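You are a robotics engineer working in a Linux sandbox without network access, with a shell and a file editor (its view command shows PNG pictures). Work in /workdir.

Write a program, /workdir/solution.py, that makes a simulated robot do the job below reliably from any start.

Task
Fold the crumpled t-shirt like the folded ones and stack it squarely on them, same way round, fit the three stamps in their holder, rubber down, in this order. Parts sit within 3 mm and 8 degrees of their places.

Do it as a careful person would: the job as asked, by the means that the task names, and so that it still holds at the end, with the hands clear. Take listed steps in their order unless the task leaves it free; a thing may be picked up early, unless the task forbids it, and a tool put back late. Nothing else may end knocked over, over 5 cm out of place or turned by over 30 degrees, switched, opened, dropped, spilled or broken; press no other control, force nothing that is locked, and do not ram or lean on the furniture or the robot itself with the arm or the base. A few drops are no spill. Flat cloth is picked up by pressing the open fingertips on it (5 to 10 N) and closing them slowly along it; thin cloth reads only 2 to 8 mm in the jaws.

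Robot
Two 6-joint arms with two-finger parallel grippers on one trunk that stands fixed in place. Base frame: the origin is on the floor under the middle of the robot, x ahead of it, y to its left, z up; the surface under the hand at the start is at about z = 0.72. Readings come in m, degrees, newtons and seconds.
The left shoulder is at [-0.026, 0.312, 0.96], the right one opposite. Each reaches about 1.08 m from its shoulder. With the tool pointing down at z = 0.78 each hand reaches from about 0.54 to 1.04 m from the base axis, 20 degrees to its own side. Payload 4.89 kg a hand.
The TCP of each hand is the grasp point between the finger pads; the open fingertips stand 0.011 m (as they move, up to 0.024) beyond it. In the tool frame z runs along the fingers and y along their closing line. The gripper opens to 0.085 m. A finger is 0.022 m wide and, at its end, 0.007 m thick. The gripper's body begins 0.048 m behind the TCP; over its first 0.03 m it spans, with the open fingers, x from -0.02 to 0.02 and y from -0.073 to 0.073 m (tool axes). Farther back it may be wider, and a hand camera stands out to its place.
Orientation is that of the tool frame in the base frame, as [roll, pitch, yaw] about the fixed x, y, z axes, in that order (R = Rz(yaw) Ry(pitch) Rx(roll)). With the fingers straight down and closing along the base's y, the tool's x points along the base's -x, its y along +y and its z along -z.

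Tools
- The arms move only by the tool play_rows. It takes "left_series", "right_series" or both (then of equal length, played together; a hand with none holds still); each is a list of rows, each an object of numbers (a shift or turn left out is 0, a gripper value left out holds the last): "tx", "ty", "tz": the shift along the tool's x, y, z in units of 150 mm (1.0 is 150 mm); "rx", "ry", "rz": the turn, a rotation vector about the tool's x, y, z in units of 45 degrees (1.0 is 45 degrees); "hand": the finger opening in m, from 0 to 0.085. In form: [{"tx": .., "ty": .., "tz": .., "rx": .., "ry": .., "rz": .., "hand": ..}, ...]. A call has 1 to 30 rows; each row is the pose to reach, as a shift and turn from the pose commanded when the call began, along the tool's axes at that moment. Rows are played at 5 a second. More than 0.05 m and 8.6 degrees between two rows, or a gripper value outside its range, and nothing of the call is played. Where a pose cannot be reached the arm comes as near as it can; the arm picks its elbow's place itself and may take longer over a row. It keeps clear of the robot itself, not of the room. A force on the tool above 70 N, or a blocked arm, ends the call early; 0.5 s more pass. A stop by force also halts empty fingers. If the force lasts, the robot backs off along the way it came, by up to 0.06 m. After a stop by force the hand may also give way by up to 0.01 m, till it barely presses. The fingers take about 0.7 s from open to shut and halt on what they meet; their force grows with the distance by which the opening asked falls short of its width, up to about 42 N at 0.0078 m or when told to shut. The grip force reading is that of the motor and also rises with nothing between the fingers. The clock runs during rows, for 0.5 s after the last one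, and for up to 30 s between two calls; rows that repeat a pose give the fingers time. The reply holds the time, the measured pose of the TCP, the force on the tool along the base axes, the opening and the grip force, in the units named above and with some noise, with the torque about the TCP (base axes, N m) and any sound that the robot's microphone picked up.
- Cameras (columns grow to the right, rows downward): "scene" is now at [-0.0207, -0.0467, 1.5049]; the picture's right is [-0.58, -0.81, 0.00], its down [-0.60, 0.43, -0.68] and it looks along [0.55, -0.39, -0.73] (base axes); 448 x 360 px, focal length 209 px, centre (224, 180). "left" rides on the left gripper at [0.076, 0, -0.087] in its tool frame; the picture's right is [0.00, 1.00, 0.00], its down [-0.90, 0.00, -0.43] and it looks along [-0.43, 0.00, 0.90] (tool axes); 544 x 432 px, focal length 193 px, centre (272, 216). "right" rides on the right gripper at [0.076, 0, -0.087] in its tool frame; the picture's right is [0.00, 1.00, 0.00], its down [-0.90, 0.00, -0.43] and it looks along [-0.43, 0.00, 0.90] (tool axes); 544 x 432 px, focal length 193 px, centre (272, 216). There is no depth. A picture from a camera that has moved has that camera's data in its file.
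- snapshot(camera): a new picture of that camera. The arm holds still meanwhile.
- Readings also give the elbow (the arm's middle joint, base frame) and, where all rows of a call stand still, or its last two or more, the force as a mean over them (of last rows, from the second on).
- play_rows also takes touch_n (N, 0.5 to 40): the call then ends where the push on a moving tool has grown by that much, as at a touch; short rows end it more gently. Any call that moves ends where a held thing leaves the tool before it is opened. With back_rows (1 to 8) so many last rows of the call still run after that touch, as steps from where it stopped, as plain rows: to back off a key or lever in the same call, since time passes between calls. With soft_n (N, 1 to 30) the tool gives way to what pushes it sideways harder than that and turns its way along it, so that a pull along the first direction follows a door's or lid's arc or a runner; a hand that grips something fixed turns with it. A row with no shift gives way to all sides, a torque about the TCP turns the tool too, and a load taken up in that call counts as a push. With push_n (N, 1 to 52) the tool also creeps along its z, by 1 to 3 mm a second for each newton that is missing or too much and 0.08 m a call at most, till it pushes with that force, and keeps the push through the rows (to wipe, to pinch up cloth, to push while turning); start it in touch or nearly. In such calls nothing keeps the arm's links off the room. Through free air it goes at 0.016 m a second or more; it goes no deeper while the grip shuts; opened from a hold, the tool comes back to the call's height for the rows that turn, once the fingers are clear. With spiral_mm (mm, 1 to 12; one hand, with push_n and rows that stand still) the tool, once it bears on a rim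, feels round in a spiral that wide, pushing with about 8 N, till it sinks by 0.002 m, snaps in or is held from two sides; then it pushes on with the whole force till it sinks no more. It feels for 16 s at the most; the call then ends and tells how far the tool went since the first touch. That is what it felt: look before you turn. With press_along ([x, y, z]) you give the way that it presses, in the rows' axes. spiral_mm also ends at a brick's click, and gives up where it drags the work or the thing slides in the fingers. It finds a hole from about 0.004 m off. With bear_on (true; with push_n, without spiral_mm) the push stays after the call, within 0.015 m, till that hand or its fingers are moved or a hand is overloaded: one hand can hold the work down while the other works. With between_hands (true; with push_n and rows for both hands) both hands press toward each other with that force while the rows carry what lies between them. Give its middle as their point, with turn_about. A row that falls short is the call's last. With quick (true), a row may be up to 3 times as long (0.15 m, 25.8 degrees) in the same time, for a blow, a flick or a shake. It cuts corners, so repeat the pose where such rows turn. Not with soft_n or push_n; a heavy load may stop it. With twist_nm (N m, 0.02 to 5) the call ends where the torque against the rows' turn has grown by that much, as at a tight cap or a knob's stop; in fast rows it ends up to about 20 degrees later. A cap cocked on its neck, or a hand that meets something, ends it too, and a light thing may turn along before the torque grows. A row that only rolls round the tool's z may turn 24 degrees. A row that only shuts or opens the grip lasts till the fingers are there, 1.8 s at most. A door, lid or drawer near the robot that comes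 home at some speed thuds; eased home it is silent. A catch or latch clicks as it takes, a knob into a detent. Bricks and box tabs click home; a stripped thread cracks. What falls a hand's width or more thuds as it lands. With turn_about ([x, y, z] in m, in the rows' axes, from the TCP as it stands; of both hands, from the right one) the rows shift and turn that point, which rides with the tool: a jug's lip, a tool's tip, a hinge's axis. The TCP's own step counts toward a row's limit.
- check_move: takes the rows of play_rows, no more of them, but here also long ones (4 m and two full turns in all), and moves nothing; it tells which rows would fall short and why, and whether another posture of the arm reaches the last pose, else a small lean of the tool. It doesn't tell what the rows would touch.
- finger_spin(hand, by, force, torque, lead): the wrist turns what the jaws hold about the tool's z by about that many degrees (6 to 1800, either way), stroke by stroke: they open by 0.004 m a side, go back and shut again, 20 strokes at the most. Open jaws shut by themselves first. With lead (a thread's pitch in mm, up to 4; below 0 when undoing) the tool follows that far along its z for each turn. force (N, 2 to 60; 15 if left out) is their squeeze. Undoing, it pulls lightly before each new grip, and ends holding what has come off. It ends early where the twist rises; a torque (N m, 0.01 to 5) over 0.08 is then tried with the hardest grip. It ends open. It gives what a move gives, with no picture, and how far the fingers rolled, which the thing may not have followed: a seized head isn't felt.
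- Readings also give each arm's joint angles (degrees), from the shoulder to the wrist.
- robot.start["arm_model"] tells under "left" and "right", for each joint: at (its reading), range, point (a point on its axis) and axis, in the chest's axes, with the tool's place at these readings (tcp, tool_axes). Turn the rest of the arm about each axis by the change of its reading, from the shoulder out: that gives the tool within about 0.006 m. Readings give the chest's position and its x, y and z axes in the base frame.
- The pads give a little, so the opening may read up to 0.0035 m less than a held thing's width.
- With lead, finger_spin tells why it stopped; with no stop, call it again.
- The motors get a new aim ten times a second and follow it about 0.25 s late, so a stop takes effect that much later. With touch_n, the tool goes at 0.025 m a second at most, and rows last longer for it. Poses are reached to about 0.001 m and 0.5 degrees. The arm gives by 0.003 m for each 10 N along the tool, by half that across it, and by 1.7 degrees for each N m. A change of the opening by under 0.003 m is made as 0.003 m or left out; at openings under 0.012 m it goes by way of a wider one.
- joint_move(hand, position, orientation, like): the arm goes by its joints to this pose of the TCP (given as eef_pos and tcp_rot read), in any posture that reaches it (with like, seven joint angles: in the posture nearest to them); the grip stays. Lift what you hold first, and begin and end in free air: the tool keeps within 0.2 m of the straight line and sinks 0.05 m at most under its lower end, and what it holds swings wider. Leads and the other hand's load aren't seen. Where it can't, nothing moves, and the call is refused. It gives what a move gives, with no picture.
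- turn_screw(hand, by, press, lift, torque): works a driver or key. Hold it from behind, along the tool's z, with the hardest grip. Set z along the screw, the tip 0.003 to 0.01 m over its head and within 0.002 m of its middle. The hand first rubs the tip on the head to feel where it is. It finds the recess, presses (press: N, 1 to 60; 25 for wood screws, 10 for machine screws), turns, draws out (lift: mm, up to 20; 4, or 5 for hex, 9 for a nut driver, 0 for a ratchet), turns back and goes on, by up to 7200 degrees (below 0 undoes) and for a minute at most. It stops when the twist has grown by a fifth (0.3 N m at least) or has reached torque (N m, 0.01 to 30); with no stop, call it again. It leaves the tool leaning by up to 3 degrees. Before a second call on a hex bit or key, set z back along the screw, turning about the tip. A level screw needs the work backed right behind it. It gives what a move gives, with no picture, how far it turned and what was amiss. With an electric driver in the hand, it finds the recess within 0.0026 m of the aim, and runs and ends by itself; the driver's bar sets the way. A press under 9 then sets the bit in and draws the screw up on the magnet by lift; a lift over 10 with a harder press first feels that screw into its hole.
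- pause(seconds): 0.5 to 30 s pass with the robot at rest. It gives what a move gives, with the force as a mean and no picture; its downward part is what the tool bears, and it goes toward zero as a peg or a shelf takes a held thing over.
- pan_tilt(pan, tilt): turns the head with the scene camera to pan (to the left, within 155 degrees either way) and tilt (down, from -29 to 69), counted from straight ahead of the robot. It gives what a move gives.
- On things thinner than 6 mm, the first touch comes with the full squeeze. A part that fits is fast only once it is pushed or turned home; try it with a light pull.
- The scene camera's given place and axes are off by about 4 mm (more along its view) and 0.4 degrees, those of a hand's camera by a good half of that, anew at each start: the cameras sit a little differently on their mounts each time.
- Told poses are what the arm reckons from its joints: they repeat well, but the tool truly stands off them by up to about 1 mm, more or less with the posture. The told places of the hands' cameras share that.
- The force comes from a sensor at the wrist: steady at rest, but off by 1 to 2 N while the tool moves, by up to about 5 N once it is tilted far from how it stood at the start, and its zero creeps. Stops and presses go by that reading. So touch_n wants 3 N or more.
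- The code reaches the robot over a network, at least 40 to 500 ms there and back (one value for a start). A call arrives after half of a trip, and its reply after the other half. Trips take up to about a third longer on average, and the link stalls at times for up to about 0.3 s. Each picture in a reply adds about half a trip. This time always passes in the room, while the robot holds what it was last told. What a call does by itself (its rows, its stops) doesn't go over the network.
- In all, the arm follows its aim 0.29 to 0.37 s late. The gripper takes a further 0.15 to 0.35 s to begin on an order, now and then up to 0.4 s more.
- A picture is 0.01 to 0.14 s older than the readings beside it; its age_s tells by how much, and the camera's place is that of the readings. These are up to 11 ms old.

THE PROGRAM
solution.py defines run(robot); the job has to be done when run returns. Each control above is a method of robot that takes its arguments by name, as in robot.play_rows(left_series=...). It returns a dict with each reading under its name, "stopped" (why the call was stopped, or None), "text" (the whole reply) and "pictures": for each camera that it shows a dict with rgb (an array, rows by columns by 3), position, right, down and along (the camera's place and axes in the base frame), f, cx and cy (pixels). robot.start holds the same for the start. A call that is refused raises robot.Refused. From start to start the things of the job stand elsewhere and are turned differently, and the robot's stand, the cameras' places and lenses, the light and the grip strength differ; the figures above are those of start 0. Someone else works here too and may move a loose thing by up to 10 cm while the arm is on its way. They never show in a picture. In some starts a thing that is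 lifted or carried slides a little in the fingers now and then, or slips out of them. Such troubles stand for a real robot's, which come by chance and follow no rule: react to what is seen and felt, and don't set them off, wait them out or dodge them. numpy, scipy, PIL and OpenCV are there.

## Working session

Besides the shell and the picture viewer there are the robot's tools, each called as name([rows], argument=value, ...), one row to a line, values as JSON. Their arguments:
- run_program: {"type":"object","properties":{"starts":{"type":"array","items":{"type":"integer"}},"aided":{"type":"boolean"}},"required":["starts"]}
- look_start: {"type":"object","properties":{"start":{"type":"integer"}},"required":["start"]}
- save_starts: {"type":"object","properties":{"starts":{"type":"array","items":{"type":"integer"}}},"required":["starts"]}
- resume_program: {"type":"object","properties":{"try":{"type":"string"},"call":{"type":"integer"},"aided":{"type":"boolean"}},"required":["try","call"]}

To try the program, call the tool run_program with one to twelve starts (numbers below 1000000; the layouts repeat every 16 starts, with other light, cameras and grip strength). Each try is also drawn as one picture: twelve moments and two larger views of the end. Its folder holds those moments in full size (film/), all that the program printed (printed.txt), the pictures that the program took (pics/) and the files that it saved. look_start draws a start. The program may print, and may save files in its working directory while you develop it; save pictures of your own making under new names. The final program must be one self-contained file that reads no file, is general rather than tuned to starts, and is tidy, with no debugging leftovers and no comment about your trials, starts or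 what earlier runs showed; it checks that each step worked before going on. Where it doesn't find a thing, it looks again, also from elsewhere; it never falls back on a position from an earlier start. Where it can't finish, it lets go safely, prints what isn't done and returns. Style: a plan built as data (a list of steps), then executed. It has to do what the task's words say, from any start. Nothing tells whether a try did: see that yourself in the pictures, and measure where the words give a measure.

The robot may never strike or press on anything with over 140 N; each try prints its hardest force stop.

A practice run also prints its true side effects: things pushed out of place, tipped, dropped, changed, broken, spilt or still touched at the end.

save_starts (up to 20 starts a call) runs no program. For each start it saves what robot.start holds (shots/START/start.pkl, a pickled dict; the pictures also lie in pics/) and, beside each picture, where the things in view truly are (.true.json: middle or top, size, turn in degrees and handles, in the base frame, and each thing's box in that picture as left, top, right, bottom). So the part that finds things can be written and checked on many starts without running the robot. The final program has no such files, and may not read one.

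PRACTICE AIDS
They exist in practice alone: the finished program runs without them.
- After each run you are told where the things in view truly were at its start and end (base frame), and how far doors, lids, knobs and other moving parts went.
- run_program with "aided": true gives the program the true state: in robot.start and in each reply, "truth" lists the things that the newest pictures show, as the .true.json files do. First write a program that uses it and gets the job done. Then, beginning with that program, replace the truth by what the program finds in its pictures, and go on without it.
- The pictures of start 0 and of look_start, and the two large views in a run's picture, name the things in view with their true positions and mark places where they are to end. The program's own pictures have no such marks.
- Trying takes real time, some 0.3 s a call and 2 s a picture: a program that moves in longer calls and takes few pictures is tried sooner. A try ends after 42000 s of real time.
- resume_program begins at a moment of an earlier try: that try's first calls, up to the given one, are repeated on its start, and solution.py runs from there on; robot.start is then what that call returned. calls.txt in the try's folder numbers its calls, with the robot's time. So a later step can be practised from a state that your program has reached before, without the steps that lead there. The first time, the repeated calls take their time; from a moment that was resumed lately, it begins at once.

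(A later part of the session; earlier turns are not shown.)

```bash
cd /workdir; cat src/e_ways.py src/f_worker.py
```

```text
# ---------------------------------------------------------------- finding room for the arms
# A track is a row of poses of the closed fingertips, and begins where they take hold. Choices of
# tracks come as an array (choice, track, pose, 6). A way gives each track a hand and its TCP poses.
# A margin is the distance by which something keeps within its limits.

PARKED = {hand: pose((0.02, 0.77 * SIDE[hand]), 1.2, 60 * SIDE[hand]) for hand in HANDS}
DODGES = np.vstack([lean * heading(np.arange(0, 360, 90)) for lean in (16, 32)])
PINCH_LEAN = 12
AMPLE, ENOUGH, BARELY, HARDLY = 0.06, -0.003, -0.008, -0.015
BERTH, TRAVEL_BERTH = 0.013, 0.04
RISES = ((0.93, ()), (1.07, ()), (0.93, HANDS[:1]), (0.93, HANDS[1:]), (0.93, HANDS), (1.23, ()))
BETWEEN = 4

Way = namedtuple("Way", "poses margin")


def tracks_at(tracks, places):
    """Tracks given in a thing's own frame, for each of its places."""
    tracks, places = np.asarray(tracks), np.reshape(places, (-1, 1, 1, 3))
    return pose(placed(tracks[..., :2], places), tracks[..., 2], tracks[..., 3] + places[..., 2],
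                turned(tracks[..., 4:], places[..., 2]))


def chained(*parts):
    """Tracks put together from their parts; a part with one choice goes with all choices of the others."""
    parts = [np.array(part, ndmin=4) for part in parts]
    count = max(len(part) for part in parts)
    return np.concatenate([np.broadcast_to(part, (count, *part.shape[1:])) for part in parts], 2)


def soft_least(*margins):
    margins = np.clip(np.broadcast_arrays(*margins, AMPLE), -1, 1)
    return -0.012 * np.log(np.exp(-margins / 0.012).sum(0))


def filled(hand, poses, pivots=None):
    """The poses with others in between, on arcs round the pivots or else round the arm's foot."""
    facing = 0.0 if pivots is None else 90 * SIDE[hand]
    pivots = np.broadcast_to(ARM_FOOT[hand] if pivots is None else pivots, poses[:, :2].shape)
    out = poses[:, :2] - pivots
    columns = [*pivots.T, norm(out), wrap(bearing(out) - facing) + facing, *poses[:, 2:].T]
    steps = np.arange((len(poses) - 1) * BETWEEN + 1) / BETWEEN
    x, y, radius, angle, *rest = (np.interp(steps, np.arange(len(poses)), column) for column in columns)
    return np.column_stack([np.stack([x, y], -1) + radius[:, None] * heading(angle), *rest])


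def arm_margin(room, hand, p, berth=BERTH):
    """The arm's margin to its limits, to the trunk and, beyond the berth, to tall things."""
    stretch, links = posture(hand, p).stretch, arm_links(hand, p)
    margins = [STRETCH_LIMIT + 0.01 - stretch, stretch - STRETCH_LEAST, 0.002 * (ROLL_LIMIT - abs(roll(hand, p))),
               clear_of_itself(links)]
    if room:
        spots = np.moveaxis(np.linspace(links[..., :7, 0, :], links[..., :7, 1, :], 7), 0, -3)
        gaps = np.hypot(room.tall_distance_at(spots[..., :2]), np.maximum(spots[..., 2] - TALL_Z, 0)) - LINK_RADII[:7]
        margins.append(gaps.min((-1, -2)) - berth)
    return np.min(margins, 0)


def both_margin(room, poses, berth=BERTH):
    poses = {**PARKED, **poses}
    apart = arms_apart(poses["left"], poses["right"])
    return np.minimum(apart, np.minimum(*(arm_margin(room, hand, poses[hand], berth) for hand in HANDS)))


def finely(poses):
    """The poses on the straight steps through each hand's row of poses."""
    return {hand: np.linspace(p[:-1], p[1:], 5, axis=1).reshape(-1, 6) for hand, p in poses.items()}


def closing_way(p):
    """The way in which the outer finger closes at a pinch; the fingers lean a little that way."""
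    line = heading(p[..., 3] + 90)
    return line * np.sign(np.round(dot(line, p[..., 4:]), 3))


def with_approach(poses):
    """The poses of a track, after that from which its pinch begins."""
    first = poses[..., :1, :]
    return np.concatenate([first + pose(-0.02 * closing_way(first), 0.02), poses], -2)


def margin_along(room, poses):
    return both_margin(room, finely({hand: with_approach(p) for hand, p in poses.items()})).min()


def hand_poses(room, hand, tracks, role, flip, dodge, pinch_too=vec(0)):
    """One hand's TCP poses for one track of each choice, and their margins; a dodge is added to its lean."""
    tips = tracks[:, role]
    poses = tips.copy()
    if dodge is not None:
        sideways = heading(tips[:, 0, 3])
        poses[:, 0, 4:] += sideways * np.clip(0.7 * dot(sideways, dodge), -PINCH_LEAN, PINCH_LEAN) * pinch_too[:, None]
        poses[:, 1:, 4:] += dodge
    for _ in range(2):
        poses[..., :3] = tips[..., :3] - fingertip(0) * pointing(poses)
        if dodge is not None:
            poses[:, 1:] = within_reach(hand, poses[:, 1:])
    poses[..., 3] += flip
    if tracks.shape[1] == 2:
        across = wrap(bearing(SIDE[hand] * (tips - tracks[:, 1 - role])) - 90)
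        poses[..., 3] = np.unwrap(poses[..., 3] - across, period=360) + across
        poses[..., 3] -= 360 * np.round(roll(hand, poses).mean(-1, keepdims=True) / 360)
    else:
        poses[..., 3] -= 360 * np.round(roll(hand, poses) / 360)
    awkward = 0.0004 * norm(poses[..., 4:] - tips[..., 4:]).max(-1) + 0.00003 * abs(roll(hand, poses)).max(-1)
    awkward += 0.0001 * abs(np.diff(poses[..., 3])).sum(-1)
    return poses, np.minimum(arm_margin(room, hand, with_approach(poses)).min(-1), AMPLE - awkward)


def dodging_poses(room, hand, tracks, role, flip, wanted):
    """The same, with the hand leaning out of the way where room is tight; at the pinch it leans sideways only."""
    poses, margins = hand_poses(room, hand, tracks, role, flip, vec(0, 0))
    tight = np.flatnonzero((-0.08 < margins) & (margins < wanted))
    at_pinch = arm_margin(room, hand, with_approach(poses[tight, :1])).min(-1) < wanted - 0.005
    outwards = tracks[tight, role, -1, :2] - tracks[tight, role - 1, -1, :2]
    for dodge in DODGES if len(tight) else ():
        leaning, gains = hand_poses(room, hand, tracks[tight], role, flip, dodge, at_pinch)
        if tracks.shape[1] == 2:
            gains = np.minimum(gains, norm(outwards) - 0.11 - 0.0042 * unit(outwards) @ dodge)
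        better = gains > margins[tight] + 0.005
        poses[tight[better]], margins[tight[better]] = leaning[better], np.minimum(gains[better], wanted + 0.004)
    return poses, margins


def ways_for(room, tracks, wanted, may_lean=True):
    """All choices of tracks, for each way of sharing them out to the hands and of turning these."""
    for order in itertools.permutations(HANDS, tracks.shape[1]):
        variants = [[dodging_poses(room, hand, tracks, role, flip, wanted) if may_lean else
                     hand_poses(room, hand, tracks, role, flip, None) for flip in (0, 180)]
                    for role, hand in enumerate(order)]
        for chosen in itertools.product(*variants):
            poses, margins = dict(zip(order, (p for p, _ in chosen))), [margin for _, margin in chosen]
            hopeful, apart = np.min(margins, 0) > -0.04, np.full(len(tracks), -0.2)
            both = {**PARKED, **{hand: p[hopeful] for hand, p in poses.items()}}
            apart[hopeful] = arms_apart(both["left"], both["right"]).min(-1)
            yield Way(poses, soft_least(*margins, apart))


def margins_of(room, tracks):
    """The best margin that each choice of tracks has."""
    return np.max([way.margin for way in ways_for(room, tracks, 0.022)], 0)


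def best_way(room, tracks, merits=AMPLE, may_lean=True):
    """The best way through one of the choices, filled in; merits are other margins of the choices."""
    ways = list(ways_for(room, np.asarray(tracks), 0.01, may_lean))
    scores = soft_least([way.margin for way in ways], merits)
    best = (-np.inf, None)
    for index in np.argsort(-scores, axis=None)[:25]:
        variant, choice = np.unravel_index(index, scores.shape)
        poses = {hand: p[choice] for hand, p in ways[variant].poses.items()}
        pivots = sum(poses.values())[:, :2] / 2 if len(poses) == 2 else None
        poses = {hand: filled(hand, p, pivots) for hand, p in poses.items()}
        if may_lean:
            poses = {hand: np.vstack([p[:1], within_reach(hand, p[1:])]) for hand, p in poses.items()}
        margin = margin_along(room, poses)
        best = max(best, (soft_least(margin, scores[variant, choice]), Way(poses, margin)), key=lambda pair: pair[0])
    way = best[1]
    if may_lean and -0.03 < way.margin < ENOUGH:
        poses = {hand: np.vstack([way.poses[hand][0], p[1:]]) for hand, p in eased(room, way.poses, 6)[0].items()}
        way = max(way, Way(poses, margin_along(room, poses)), key=lambda way: way.margin)
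    return way


def hand_clearance(hand, p):
    """How far a leaning hand keeps above the pile or, when it is lower than that, above its own fingertips."""
    lowest = (arm_links(hand, p)[..., :5, :, 2].min(-1) - LINK_RADII[:5]).min(-1)
    return lowest - np.minimum(p[..., 2] + fingertip(0) * pointing(p)[..., 2], PILE_Z + 0.02) + 0.01


def pivoted(p, turns):
    """The poses p turned about the fingertips: round the vertical, sideways and along the closing line."""
    change = pose((0, 0), 0, turns[..., 0], turned(turns[..., 1:], p[..., 3]))
    change[..., :3] = fingertip(0) * (pointing(p) - pointing(p + change))
    return p + change


def eased(room, poses, swing):
    """The hands' poses, pivoted as far as it takes to have room and no farther, and what these are worth."""
    chance, count, shape = np.random.default_rng(0), len(next(iter(poses.values()))), (50, 1, len(poses), 3)
    turns, limits = np.zeros(3), np.array([(10, PINCH_LEAN, 0)] + [(45, 80, 60)] * (count - 1))[:, None]
    for size in np.geomspace(swing, 1, 16):
        steps = size * chance.standard_normal(shape) * (chance.random(shape) < 0.4)
        tried = np.clip(turns + np.vstack([0 * steps[:1], steps]), -limits, limits)
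        both = {hand: pivoted(p, tried[..., k, :]) for k, (hand, p) in enumerate(poses.items())}
        margins = np.min([both_margin(room, both), *(hand_clearance(hand, p) for hand, p in both.items())], 0)
        worth = np.minimum(margins, 0.012) - 0.004 * np.sum((tried / np.maximum(limits, 1)) ** 2, (-1, -2))
        turns = tried[worth.argmax(0), np.arange(count)]
    return {hand: pivoted(p, turns[:, k]) for k, (hand, p) in enumerate(poses.items())}, worth.max(0)


def leaning_poses(room, tracks):
    """The best poses along two tracks, with hands that may lean far; the second step bows out round the shoulders."""
    ways = [eased(room, {hand: p[0] for hand, p in way.poses.items()}, 30) for way in ways_for(room, tracks, 0, False)]
    poses, _ = max(ways, key=lambda way: way[1].min() + way[1][0] + way[1][-1])
    pivots = sum(poses.values())[:, :2] / 2
    bow = 0.08 * np.sin(np.pi * np.clip(np.arange((len(pivots) - 1) * BETWEEN + 1) / BETWEEN - 1, 0, 1))
    return {hand: filled(hand, p, pivots) + np.outer(bow, pose((1, 0), 0)) for hand, p in poses.items()}


def above(hand, p, height, slant):
    """The pose p taken up to this height, on a slant towards the arm's foot."""
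    rise, inwards = max(0, height - p[2]), ARM_FOOT[hand] - p[:2]
    return within_reach(hand, p + pose(np.clip(norm(inwards) - 0.38, 0, slant * rise) * unit(inwards), rise))


def shortfall(room, poses, leeway):
    """By how much a route lacks the leeway; near its ends it need not have more room than these have."""
    poses = finely(poses)
    margins = both_margin(room, poses, TRAVEL_BERTH)
    wanted = [margins[end] + 0.2 * np.min([norm(p[:, :3] - p[end, :3]) + (norm(p[-1] - p[0]) < 1) for p in poses.values()], 0)
              for end in (0, -1)]
    return np.max(np.minimum(leeway, np.minimum(*wanted)) - margins)


def route(room, here, goals, leeway):
    """Rows of poses for both hands through free air: the plainest route that has room."""
    best = (np.inf, None)
    for plainest in range(3):
        for height, slanting in RISES if room else RISES[-1:]:
            up, over = ({hand: above(hand, p, height, 3 * (hand in slanting)) for hand, p in ends.items()}
                        for ends in (here, goals))
            detours = ([[]],
                       [[{**up, hand: over[hand]}] for hand in HANDS],
                       [[{**up, hand: PARKED[hand]}, {**over, hand: PARKED[hand]}] for hand in HANDS] + [[PARKED]])
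            for detour in detours[plainest]:
                stations = [here, up, *detour, over, goals]
                poses = {hand: filled(hand, np.array([station[hand] for station in stations])) for hand in HANDS}
                poses = {hand: np.vstack([within_reach(hand, p[:-1]), p[-1:]]) for hand, p in poses.items()}
                best = min(best, (shortfall(room, poses, leeway), poses), key=lambda pair: pair[0])
                if best[0] < 0.006:
                    return poses
    leaning = {hand: np.vstack([here[hand], p[1:-1], goals[hand]]) for hand, p in eased(room, best[1], 10)[0].items()}
    return leaning if shortfall(room, leaning, leeway) < best[0] else best[1]


def legs_of(poses, speed, first=0, last=-1, gaps={}):
    """The legs through filled poses, from one of the original poses to a later one."""
    stations = range(0, len(next(iter(poses.values()))), BETWEEN)
    return [Leg({hand: p[i + 1] for hand, p in poses.items()}, speed, gaps) for i in range(stations[first], stations[last])]


# ---------------------------------------------------------------- looking and handling

CAMERA_BACK = 0.076
FULL_GAP = 0.016
PINCH_PUSH = 6
VANTAGES = [(0.40, 0.80, 1.28), (0.62, 0.72, 1.22), (0.62, 0.25, 1.25), (0.42, 0.22, 1.28),
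            (0.30, 0.90, 1.25), (0.50, 0.50, 1.32), (0.75, 0.45, 1.15)]


class Worker(Arms):
    """The two arms, and what is known of the room and the things in it."""

    def __init__(self, robot):
        super().__init__(robot)
        self.vantages, self.overviews = itertools.cycle(VANTAGES), {"left": [], "right": [], "scene": []}
        self.room = self.pile = self.holder = self.flat_places = None
        self.shirt_near = self.shirt_angle = self.heart_end = self.cloth = None
        self.stamps_near, self.combed, self.uses = {}, set(), Counter()
        self.way, self.leeway, self.setbacks = None, 0.015, 0

    def move(self, *legs):
        """Plays the legs; if they end early, the arms are given more room from then on."""
        reply = self.play(*legs)
        if cut_short(reply):
            self.leeway += 0.0 if "left the tool" in reply["text"] else 0.01
            raise Setback(f"a move ended early ({reply['stopped'] or 'out of reach'})")

    def travel(self, goals, gaps={}):
        """Takes hands through free air to these poses; a hand that has none is parked."""
        poses = route(self.room, {hand: self.pose(hand) for hand in HANDS}, {**PARKED, **goals}, self.leeway)
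        self.move(*legs_of(poses, BRISK, 0, 1), *legs_of(poses, FAST, 1, -2, gaps), *legs_of(poses, BRISK, -2, -1, gaps))

    def view(self, hand, middle, z, half, cell):
        return View(self.snapshot(hand), Grid(middle - half, middle + half, cell), z, self.gap(hand))

    def look(self, middle, height, z=TABLE_Z, half=0.42, cell=0.002, turn=0):
        """A view of the place from the hand that gets over it best."""
        choices = []
        for hand, lean in itertools.product(HANDS, range(0, 60, 5)):
            outwards = unit(middle - ARM_FOOT[hand])
            p = pose(middle, z, bearing(outwards) / 2 + turn, outwards * lean)
            p[:3] -= height * pointing(p)
            choices.append((min(both_margin(self.room, {hand: p}), 0.03) - 0.0003 * lean, hand, p))
        _, hand, p = max(choices, key=lambda choice: choice[0])
        self.travel({hand: p}, {hand: OPEN})
        return self.view(hand, middle, z, half, cell)

    def look_closely(self, middle, z, half, cell, yaw=90.0):
        """Two views from straight above and from opposite sides, so that the camera's errors cancel."""
        choices = []
        for hand, turn in itertools.product(HANDS, range(-75, 91, 15)):
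            yaws = yaw + turn + vec(0, 180)
            poses = pose(middle + CAMERA_BACK * heading(yaws), z + 0.115, yaws)
            poses[:, 3] -= 360 * np.round(roll(hand, poses) / 360)
            choices.append((min(both_margin(self.room, {hand: poses}).min(), 0.03) - 0.0003 * abs(turn), hand, poses))
        _, hand, poses = max(choices, key=lambda choice: choice[0])
        for p in sorted(poses, key=lambda p: abs(p[3] - self.pose(hand)[3])):
            self.travel({hand: p}, {hand: OPEN})
            yield self.view(hand, middle, z, half, cell)

    def pinch(self, way, span=0.04):
        """Presses the open fingertips on the cloth's edge and closes them along it, the inner one resting."""
        todo = {hand: poses[0] for hand, poses in way.poses.items()}
        inwards = {hand: pose(closing_way(p), 0) for hand, p in todo.items()}
        for attempt in range(3):
            down = {hand: raised(p, 0.003 + fingertip(span) - fingertip(0)) + inwards[hand] * (0.008 * attempt - span / 2)
                    for hand, p in todo.items()}
            if attempt == 0:
                over = [{hand: within_reach(hand, raised(p, by)) for hand, p in down.items()} for by in (0.05, 0.035, 0.02)]
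                self.travel(max(over, key=lambda poses: min(both_margin(self.room, poses), 0)), dict.fromkeys(todo, span))
                self.move(Leg(down, 0.1))
                self.check_cloth_unmoved(next(iter(todo)))
                self.way, self.cloth, self.heart_end = way, None, None
            else:
                self.move(grip_leg(todo, span), Leg({hand: raised(p, 0.02) for hand, p in down.items()}, GENTLE),
                          Leg(down, 0.1))
            rest = {hand: self.aim(hand) for hand in todo}
            closing = [Leg({hand: p + inwards[hand] * span / 2 * share for hand, p in rest.items()}, span / 1.1,
                           dict.fromkeys(todo, span * (1 - share))) for share in (1 / 3, 2 / 3, 1)]
            self.play(*[grip_leg(todo, span)] * 3, *closing, grip_leg(todo, 0.0), push_n=PINCH_PUSH)
            if max(map(self.gap, todo)) > FULL_GAP:
                self.move(grip_leg(todo, 0.0))
            if max(map(self.gap, todo)) > FULL_GAP:
                raise Setback("the fingers met something hard")
            todo = {hand: p for hand, p in todo.items() if self.gap(hand) < EMPTY_GAP}
            if not todo:
                return
        raise Setback("the fingers caught no cloth")

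    def check_cloth_unmoved(self, hand):
        cloth, view = self.cloth, self.view(hand, self.pose(hand)[:2], self.cloth.view.z, 0.09, 0.003)
        depth, unprinted = (cloth.grid.read(cloth.grid.depth(mask), view.grid.points)
                            for mask in (cloth.mask, ~cloth.mask | cloth.view.blue()))
        gone = view.seen & (depth > 0.012) & (unprinted > 0.045) & (view.red_blue > -0.1)
        come = view.blue() & (depth < -0.03) & (from_pile(self, view.grid.points) > 0.04)
        if view.grid.area(gone | come) > 0.001 * (1 + 2 * self.setbacks):
            raise Setback("the shirt no longer lies as it was seen")

    def carry(self, *legs):
        """Moves what the hands hold, and makes sure that they still do."""
        self.move(*legs)
        if not all(map(self.holds, self.way.poses)):
            raise Setback("it slipped out of the fingers")

    def release(self, by=0.026, sweep=0.0):
        """Opens the fingers, sweeps on to comb down what they held, and draws them back along themselves."""
        poses, self.way = self.way.poses, None
        for length in np.linspace(sweep, 0, 4):
            swept = {hand: self.aim(hand) + pose(length * unit(p[-1, :2] - p[-2, :2]), 0) for hand, p in poses.items()}
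            if both_margin(self.room, swept) > ENOUGH:
                break
        back = {hand: p - np.append(0.04 * pointing(p), np.zeros(3)) for hand, p in swept.items()}
        exits, _ = eased(self.room, {hand: np.array([swept[hand], p, raised(p, 0.05)]) for hand, p in back.items()}, 12)
        back, up = ({hand: p[k] for hand, p in exits.items()} for k in (1, 2))
        self.move(Leg({}, gaps={hand: min(self.gap(hand) + by, OPEN) for hand in poses}), Leg(swept, 0.08),
                  Leg(back, 0.12), Leg(up if both_margin(self.room, up) > ENOUGH else back, BRISK))

    def let_go(self):
        """Sets down whatever is still held: at the end of its way if that is near, else back where it lay."""
        self.cloth = None
        if not self.way:
            return
        poses = self.way.poses
        off = sum(norm(p[:, :3] - self.pose(hand)[:3]) for hand, p in poses.items()) / len(poses)
        if off[-1] > 0.04 and any(map(self.holds, poses)):
            self.shirt_near = np.mean([p[0, :2] for p in poses.values()], 0)
            with contextlib.suppress(Setback):
                self.play(*[Leg({hand: raised(p[i], 0.006) for hand, p in poses.items()}, GENTLE)
                            for i in range(off.argmin(), -1, -1)])
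        with contextlib.suppress(Setback):
            self.release(0.02)
```

```bash
cd /workdir; cat src/g_find.py src/h_spread.py
```

```text
# ---------------------------------------------------------------- steps: looking round

def overviews(camera, pictures, balance):
    gap = OPEN if camera in HANDS else None
    return [View({**picture, "balance": balance}, ROOM_GRID, TABLE_Z, gap) for picture in pictures]


def survey(work):
    """Maps the tables from several places, and tells the pile from the crumpled shirt."""
    for x, y, z in itertools.islice(work.vantages, 4):
        work.travel({hand: pose((x, y * SIDE[hand]), z) for hand in HANDS}, dict.fromkeys(HANDS, OPEN))
        for hand in HANDS:
            work.overviews[hand].append(work.snapshot(hand))
        if not work.overviews["scene"]:
            work.call("pan_tilt", pan=0, tilt=55)
            work.overviews["scene"].append(work.snapshot("scene"))
    views = []
    for camera, pictures in work.overviews.items():
        work.balances[camera] = colour_balance(overviews(camera, pictures, 0))
        views += overviews(camera, pictures, work.balances[camera])
    work.room = room = Room(views)
    if len(room.shirts) < 2:
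        raise Setback("the pile and the crumpled shirt are not both in view")
    for pile in room.shirts[:4]:
        with contextlib.suppress(Setback):
            work.pile = find_pile(work, room.middle(pile))
            heap = next(piece for piece in room.shirts if piece is not pile)
            work.shirt_near = room.middle(heap)
            room.settle(pile, heap)
            work.flat_places = places_to_fold(room, work.pile)
            return
    raise Setback("none of the shirts in view is folded")


def find_pile(work, near):
    """The place of the pile's top shirt."""
    for height in (0.33, 0.42):
        cloth = Cloth(work.look(near, height, PILE_Z - 0.004, 0.26, 0.0015))
        fit, near = cloth.packet(), cloth.middle
        if cloth.whole:
            break
    if not fit or fit.share < 0.85 or not 0.031 < cloth.area < 0.045:
        raise Setback("the pile is not in view")
    return fit.place


def from_packet(place, points):
    """How far points lie outside the edges of a folded shirt at this place."""
    return np.max(abs(unplaced(points, place) - PACKET_MIDDLE) - vec(PACKET_LENGTH, PACKET_WIDTH) / 2, -1)


def from_pile(work, points):
    return from_packet(work.pile, points)


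def find_shirt(work):
    """The shirt as it lies on the table now, or None if it shows nowhere beside the pile."""
    if work.cloth:
        return work.cloth
    elsewhere = [vec(0.55, y) for y in (0.0, 0.5, -0.5, 0.95, -0.95)]
    for near in [work.shirt_near] + sorted(elsewhere, key=lambda spot: norm(spot - work.shirt_near)):
        with contextlib.suppress(Setback):
            for height, turn in ((0.53, 0), (0.53, 0), (0.6, 70)):
                view = work.look(near, height, TABLE_Z + 0.008, turn=turn)
                points = view.grid.points
                work.cloth = Cloth(view, (from_pile(work, points) < 0.035) | (work.room.clearance(points) < -0.12))
                work.shirt_near = near = work.cloth.middle
                if work.cloth.whole and norm(near - points.mean((0, 1))) < 0.15:
                    break
        if work.cloth:
            return work.cloth


def find_holder(work):
    """Measures the holder's place and tells which way round it stands."""
    room = work.room
    round_pile = placed(PACKET_MIDDLE + 0.25 * heading(np.arange(0, 360, 90)), work.pile)
    for near in [room.middle(piece) for piece in room.holders[:3]] + list(round_pile):
        with contextlib.suppress(Setback):
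            rough = holder_in(work.look(near, 0.28, RIM_Z, 0.25), near)
            views = work.look_closely(rough[:2], RIM_Z, 0.14, 0.0007, rough[2])
            work.holder = agreed_place([pockets_matched(view, holder_in(view, rough[:2])) for view in views], 360)
            return
    raise Setback("the holder is not in view")


def agreed_place(places, symmetry):
    first, second = places
    turn = wrap(second[2] - first[2], symmetry)
    if norm(second[:2] - first[:2]) > 0.014 or abs(turn) > 10:
        raise Setback("two views disagree")
    return vec(*(first[:2] + second[:2]) / 2, first[2] + turn / 2)


def find_stamp(work, stamp):
    """The stamp's place, and the close views of it."""
    offsets = [vec(-0.05, 0)] + [radius * heading(angle) for radius in (0.17, 0.33) for angle in range(210, -150, -60)]
    for spot in [*work.stamps_near.get(stamp.name, ()), *placed(offsets, (*work.holder[:2], work.pile[2]))]:
        with contextlib.suppress(Setback):
            overview = work.look(spot, 0.25, TABLE_Z + STAMP_HEIGHT, 0.33, 0.0012)
            seen = {each.name: marks for each in STAMPS if (marks := marks_in(overview, each))}
            work.stamps_near.update(seen)
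            for mark in sorted(seen.get(stamp.name, ()), key=lambda mark: norm(mark - spot))[:2]:
                with contextlib.suppress(Setback):
                    views = list(work.look_closely(mark, TABLE_Z + STAMP_HEIGHT, 0.085, 0.0005))
                    return agreed_place([stamp_in(view, stamp, mark) for view in views], stamp.symmetry), views
    raise Setback(f"the {stamp.name} stamp is not in view")


# ---------------------------------------------------------------- steps: spreading the shirt out

PINCH_DEPTH = 0.03
DROP, USUAL_SLACK = 0.31, 0.08
MIRRORS = np.array([(1, 1), (1, -1)])

Hold = namedtuple("Hold", "corner inwards length")
HEM_HOLD = Hold(vec(-SHIRT_LENGTH, 0.125), vec(1, 0), 0.41)
SLACK_HOLD = Hold(vec(-SHIRT_LENGTH, 0.1), vec(1, 0), 0.41)
SHOULDER_HOLD = Hold(vec(-0.041, 0.122), vec(-0.92, -0.39), 0.37)


def pinch_pose(edge, inwards, depth=PINCH_DEPTH, z=TABLE_Z):
    """Where the fingertips meet when they take an edge; they lean a little towards the cloth."""
    return pose(edge + depth * inwards, z + 0.002, bearing(inwards) - 90, 3 * inwards)


def lay_track(end, yaw, along, length, lean=30, rest=0.014, drag=0.04, z=TABLE_Z):
    """Lays hanging cloth of this length down by drawing it along; its leading face comes to lie below."""
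    behind = vec(length + drag, length + drag - 0.02, (length + drag + 0.05) / 2, 0.07, 0)
    heights = vec(length + 0.04, length - 0.01, length / 2 + 0.02, 0.05, rest)
    return pose(end - behind[:, None] * along, z + heights, yaw, np.outer(vec(0, 0, 0.35, 0.7, 1), -lean * along))


def lay_down(work, poses, first, sweep=0.0):
    """Follows a way that ends with a lay track, and lets go."""
    work.carry(*legs_of(poses, BRISK, first, -5))
    work.shirt_near = np.mean([p[::BETWEEN][[-4, -1], :2] for p in poses.values()], (0, 1))
    work.move(*legs_of(poses, 0.3, -5, -2), *legs_of(poses, GENTLE, -2))
    work.release(sweep=sweep)


def lifted_ends(starts):
    """Tracks from pinches at the two ends of a drawn-out shirt up, and apart till it is taut."""
    line = unit(starts[::-1, :2] - starts[:, :2])
    lifts = pose(starts[:, :2] + 0.015 * line, TABLE_Z + DROP + 0.08, bearing(line) - 90)
    return np.stack([starts, lifts, lifts - pose(USUAL_SLACK / 2 * line, 0)], 1)


def draw_out(work, cloth, starts, span=0.04):
    """Lifts the shirt by the first of these pinches that is in reach, and draws it out, the print's heart to the left."""
    length = 0.49
    places, clear = work.room.places(mirrored([(0.06, 0.04), (-length, 0.11)]), 1200)
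    next_holds = [lifted_ends(np.array([pinch_pose(vec(0, 0), vec(-1, 0)), pinch_pose(vec(-length, y), vec(1, 0))]))
                  for y in (0.07, -0.07)]
    fitness = soft_least(clear + 0.02, *(margins_of(work.room, tracks_at(hold, places)) for hold in next_holds))
    lay = lay_track(vec(0, 0), 90, vec(1, 0), length, lean=20, drag=0.0)
    lay[0, 2] += 0.05
    for start in starts:
        by_leaf = cloth.print and (start[:2] - cloth.print.middle) @ turned(cloth.print.collarwards, -90) > 0.1
        foot_distances = [norm(places[:, :2] - foot) + 9 * (norm(start[:2] - foot) > 1.0) for foot in ARM_FOOT.values()]
        upright = 0.2 * (1.15 - np.min(foot_distances, 0))
        merits = soft_least(fitness, upright, (-0.07 if by_leaf else 0.07) * heading(places[:, 2])[:, 1])
        good = np.argsort(-merits)[:150]
        first = [[start, pose(start[:2], lay[0, 2], start[3])]]
        way = best_way(work.room, chained(first, tracks_at([lay], places[good])), merits[good])
        if way.margin > ENOUGH:
            work.pinch(way, span)
            lay_down(work, way.poses, 0)
            work.uses.clear()
            return True
    return False


def by_tip(work, cloth):
    """Draws the shirt out by a cuff, or else by whatever stands out."""
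    cuff, tips = cloth.find(CUFF), cloth.tips()[:6]
    if cuff.share > 0.92:
        tips = np.vstack([cloth.nearest(cuff.at((-0.108, 0.236))), tips])
    tips = [tip for tip in tips if work.room.clearance(tip) > -0.03][work.uses[by_tip] // 3:]
    return draw_out(work, cloth, [pinch_pose(tip, unit(cloth.inwards(tip) + unit(cloth.middle - tip)), 0.035) for tip in tips])


def onward_margins(work, places, face_up):
    """The margins for taking a shirt, laid down broadside at these places, by its hem to where it is folded."""
    hem = tracks_at([[pinch_pose(vec(-0.33, y), vec(1, 0))] for y in (0.125, -0.125)], places)
    flat_place = work.flat_places[0][0]
    lay = tracks_at(flat_tracks(HEM_HOLD, face_up), flat_place)
    turn = abs(wrap(places[:, 2] + 180 * face_up - flat_place[2]))
    return soft_least(margins_of(work.room, chained(hem, lay[:, :, -1:])) + 0.01, 0.0006 * (90 - turn))


def broadside_way(work, cloth, ends):
    """The best way from pinches at the two ends up, apart and down; the first end is taken for the heart's."""
    first = lifted_ends(np.array([pinch_pose(end, unit(cloth.inwards(end) + unit(far - end)))
                                  for end, far in (ends, ends[::-1])]))
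    half = norm(first[0, -1, :2] - first[1, -1, :2]) / 2
    places, clear = work.room.places(mirrored([(0.03, half + 0.01), (-0.17, 0.19), (-0.34, 0.14)]), 1500)
    lays = [lay_track(vec(0, y), -90 - 90 * np.sign(y), vec(1, 0), DROP, 0, 0.012, 0.01) for y in (half, -half)]
    choices, merits = [], []
    for face_up in (True, False):
        fitness = soft_least(clear + 0.02, onward_margins(work, places, face_up))
        good = np.argsort(-fitness)[:120]
        choices.append(chained(first if face_up else first[::-1], tracks_at(lays, places[good])))
        merits.append(fitness[good])
    return best_way(work.room, np.vstack(choices), np.concatenate(merits))


def by_ends(work, cloth):
    """Pulls a drawn-out shirt taut between its ends, and lays it down broadside."""
    ends = cloth.ends()
    if norm(ends[0] - ends[1]) < 0.38 or cloth.area > 0.7 * SHIRT_AREA:
        return False
    ways = (broadside_way(work, cloth, pair) for pair in (ends, ends[::-1]))
    way = next((way for way in ways if way.margin > ENOUGH), None)
    if not way:
        return False
    work.pinch(way)
    work.carry(*legs_of(way.poses, BRISK, 0, 1))
    wider = pull_taut(work) - 0.015 - USUAL_SLACK
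    outwards = {hand: unit(way.poses[hand][:, :2] - way.poses[other(hand)][:, :2]) for hand in HANDS}
    lay_down(work, {hand: p + pose(outwards[hand] * wider / 2, 0) for hand, p in way.poses.items()}, 2)
    work.heart_end = min(way.poses.values(), key=lambda p: norm(p[0, :2] - ends[0]))[-1, :2]
    return True


def pull_taut(work):
    """Draws the hands apart till the cloth between them pulls, and tells how far that was."""
    here = {hand: work.pose(hand) for hand in HANDS}
    apart = {hand: p + pose(0.09 * unit(p[:2] - here[other(hand)][:2]), 0) for hand, p in here.items()}
    work.play(Leg(apart, 0.05), touch_n=3)
    return sum(norm(work.pose(hand)[:2] - p[:2]) for hand, p in here.items())


def flat_tracks(hold, face_up):
    """Tracks, in the shirt's own frame, that lay it on its face from a hold at two corners."""
    along = vec(-np.sign(hold.inwards[0]), 0)
    return [lay_track((corner + PINCH_DEPTH * inwards) * (1, -1 if face_up else 1),
                      bearing(inwards) - 90 + 180 * face_up, along, hold.length, 10, 0.011)
            for corner, inwards in zip(hold.corner * MIRRORS, hold.inwards * MIRRORS)]


def lay_flat(work, cloth, hold, corners, angle):
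    """Lifts the shirt by two corners of one end, and lays it down where it can be folded."""
    if cloth.print or hold is not HEM_HOLD or work.heart_end is None:
        face_up = bool(cloth.print) and cloth.print.collarwards @ heading(angle) > 0
    else:
        face_up = (work.heart_end - corners.mean(0)) @ heading(angle + 90) > 0
    onwards, firsts = np.sign(hold.inwards[0]) * heading(angle), []
    for corner, inwards in zip(corners, turned(hold.inwards * MIRRORS, angle)):
        start = pinch_pose(cloth.edge(corner, inwards, 0.015), inwards)
        firsts.append([start, pose(start[:2] + 0.08 * onwards, TABLE_Z + hold.length + 0.06, start[3])])
    places, fitness = work.flat_places
    way = best_way(work.room, chained(firsts, tracks_at(flat_tracks(hold, face_up), places)), fitness)
    if way.margin < BARELY:
        return False
    work.pinch(way)
    work.combed.clear()
    lay_down(work, way.poses, 0, 0.045 * face_up)
    return True


def by_edge(work, cloth, shape, hold):
    fit = cloth.find(shape)
    found = fit.share > 0.93 and cloth.area > 0.45 * SHIRT_AREA
    return found and lay_flat(work, cloth, hold, fit.at(hold.corner * MIRRORS), fit.place[2])


def by_hem(work, cloth):
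    return by_edge(work, cloth, HEM, HEM_HOLD)


def by_shoulders(work, cloth):
    return by_edge(work, cloth, SHOULDERS, SHOULDER_HOLD)


def by_corner(work, cloth):
    """Takes a shirt that lies in a triangle by the slack edge at its narrow tip, which is the hem."""
    edge = cloth.slack_edge()
    if not edge or cloth.area < 0.5 * SHIRT_AREA:
        return False
    tip, along = edge
    angle = bearing(along) + 90 * np.sign((cloth.middle - tip) @ turned(along, 90))
    corners = tip + 0.13 * along + turned(vec(0, SLACK_HOLD.corner[1]) * MIRRORS, angle)
    return lay_flat(work, cloth, SLACK_HOLD, corners, angle)


def off_pile(work):
    """Draws a shirt that lies on the pile back onto the table."""
    work.cloth = stack_seen(work)
    ends = [pinch_pose(placed(vec(x, 0), work.pile), way * heading(work.pile[2]), 0.045, PILE_Z)
            for x, way in ((-0.012, -1), (-PACKET_LENGTH, 1))]
    if not draw_out(work, work.cloth, np.roll(ends, work.setbacks, 0), 0.06):
        raise Setback("the shirt is out of reach")


def back_of(cloth):
    """The fit of a shirt that lies spread out on its face, or None."""
    fit = not cloth.print and cloth.area > 0.8 * SHIRT_AREA and cloth.find(BODY)
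    return fit if fit and fit.share > 0.95 else None


def rolled_sides(cloth, place):
    """The sides on which the shoulder is rolled under."""
    depths = cloth.grid.read(cloth.grid.depth(cloth.mask), placed(vec(-0.058, 0.155) * MIRRORS, place))
    return vec(1, -1)[depths < -0.018]


def by_sleeve(work, cloth):
    """Draws a sleeve out from under the body, where its cuff shows."""
    fit = back_of(cloth)
    for side in rolled_sides(cloth, fit.place) if fit else ():
        outline = unplaced(cloth.outline, fit.place)
        out = np.where(abs(outline[:, 0] + 0.17) < 0.09, side * outline[:, 1], 0)
        start = pinch_pose(outline[out > out.max() - 0.004].mean(0), vec(0, -side), 0.018)
        track = [start, raised(start, 0.012), pose((-0.125, 0.215 * side), TABLE_Z + 0.012, start[3])]
        way = best_way(work.room, tracks_at([track], fit.place))
        if out.max() > 0.162 and way.margin > ENOUGH:
            work.pinch(way)
            work.move(*legs_of(way.poses, 0.1))
            work.release()
            return True
    return False


def doubled_sides(cloth, place):
    """The sides on which the sleeve lies doubled back on top: short, with a sharp corner at the shoulder."""
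    x, y = unplaced(cloth.outline, place).T

    def reach(side, level_x):
        return (side * y * (abs(x - level_x) < 0.028)).max()

    return [side for side in (1, -1) if reach(side, -0.06) > reach(side, -0.176) + 0.015 and (side * y).max() < 0.205]


def by_combing(work, cloth):
    """Combs a sleeve that lies doubled back outwards with shut fingers."""
    fit = back_of(cloth)
    for side in doubled_sides(cloth, fit.place) if fit else ():
        ends = np.array([(-0.08, 0.085), (-0.12, 0.25)]) * (1, side)
        outwards = unit(ends[1] - ends[0])
        way = best_way(work.room, tracks_at([pose(ends, TABLE_Z + 0.007, bearing(outwards) - 90, 15 * outwards)], fit.place))
        if way.margin > ENOUGH and side not in work.combed:
            (hand, poses), = way.poses.items()
            work.combed.add(side)
            work.travel({hand: raised(poses[0], 0.04)}, {hand: 0.0})
            work.cloth = None
            work.move(Leg({hand: poses[0]}, 0.1), *legs_of(way.poses, 0.15), Leg({hand: raised(poses[-1], 0.04)}, GENTLE))
            return True
    return False


def is_smooth(cloth, fit):
    creased = cloth.creased(fit.place, vec(-0.39, -0.1), vec(-0.06, 0.1))
    sleeves_out = not len(rolled_sides(cloth, fit.place)) and not doubled_sides(cloth, fit.place)
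    return fit.bend() < 0.02 and creased < 0.065 and sleeves_out


HOLDS = {by_sleeve: 2, by_combing: 5, by_hem: 3, by_shoulders: 1, by_corner: 2, by_ends: 2, by_tip: 8}
SMOOTHING = (by_sleeve, by_combing, by_hem)


def take_hold(work, cloth, holds):
    """Moves the shirt by the first of these holds that it offers, and that has not been tried too often."""
    for hold in holds:
        work.uses[hold] += 1
        if work.uses[hold] <= HOLDS[hold] and hold(work, cloth):
            return True
        work.uses[hold] -= 1
    return False


def spread_shirt(work):
    """Takes the best hold that the shirt offers, again and again, till it lies flat on its face within reach."""
    for _ in range(20):
        cloth = find_shirt(work)
        if not cloth:
            off_pile(work)
            continue
        fit = back_of(cloth)
        margin = folding_margins(work.room, fit.place, unplaced(cloth.outline, fit.place)) if fit else -np.inf
        if margin < HARDLY:
            if not take_hold(work, cloth, HOLDS):
                raise Setback("the shirt offers no hold within reach")
        elif margin > BARELY and is_smooth(cloth, fit) or not take_hold(work, cloth, SMOOTHING):
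            work.shirt_angle = fit.place[2]
            work.uses.clear()
            return
    raise Setback("the shirt will not lie flat")
```

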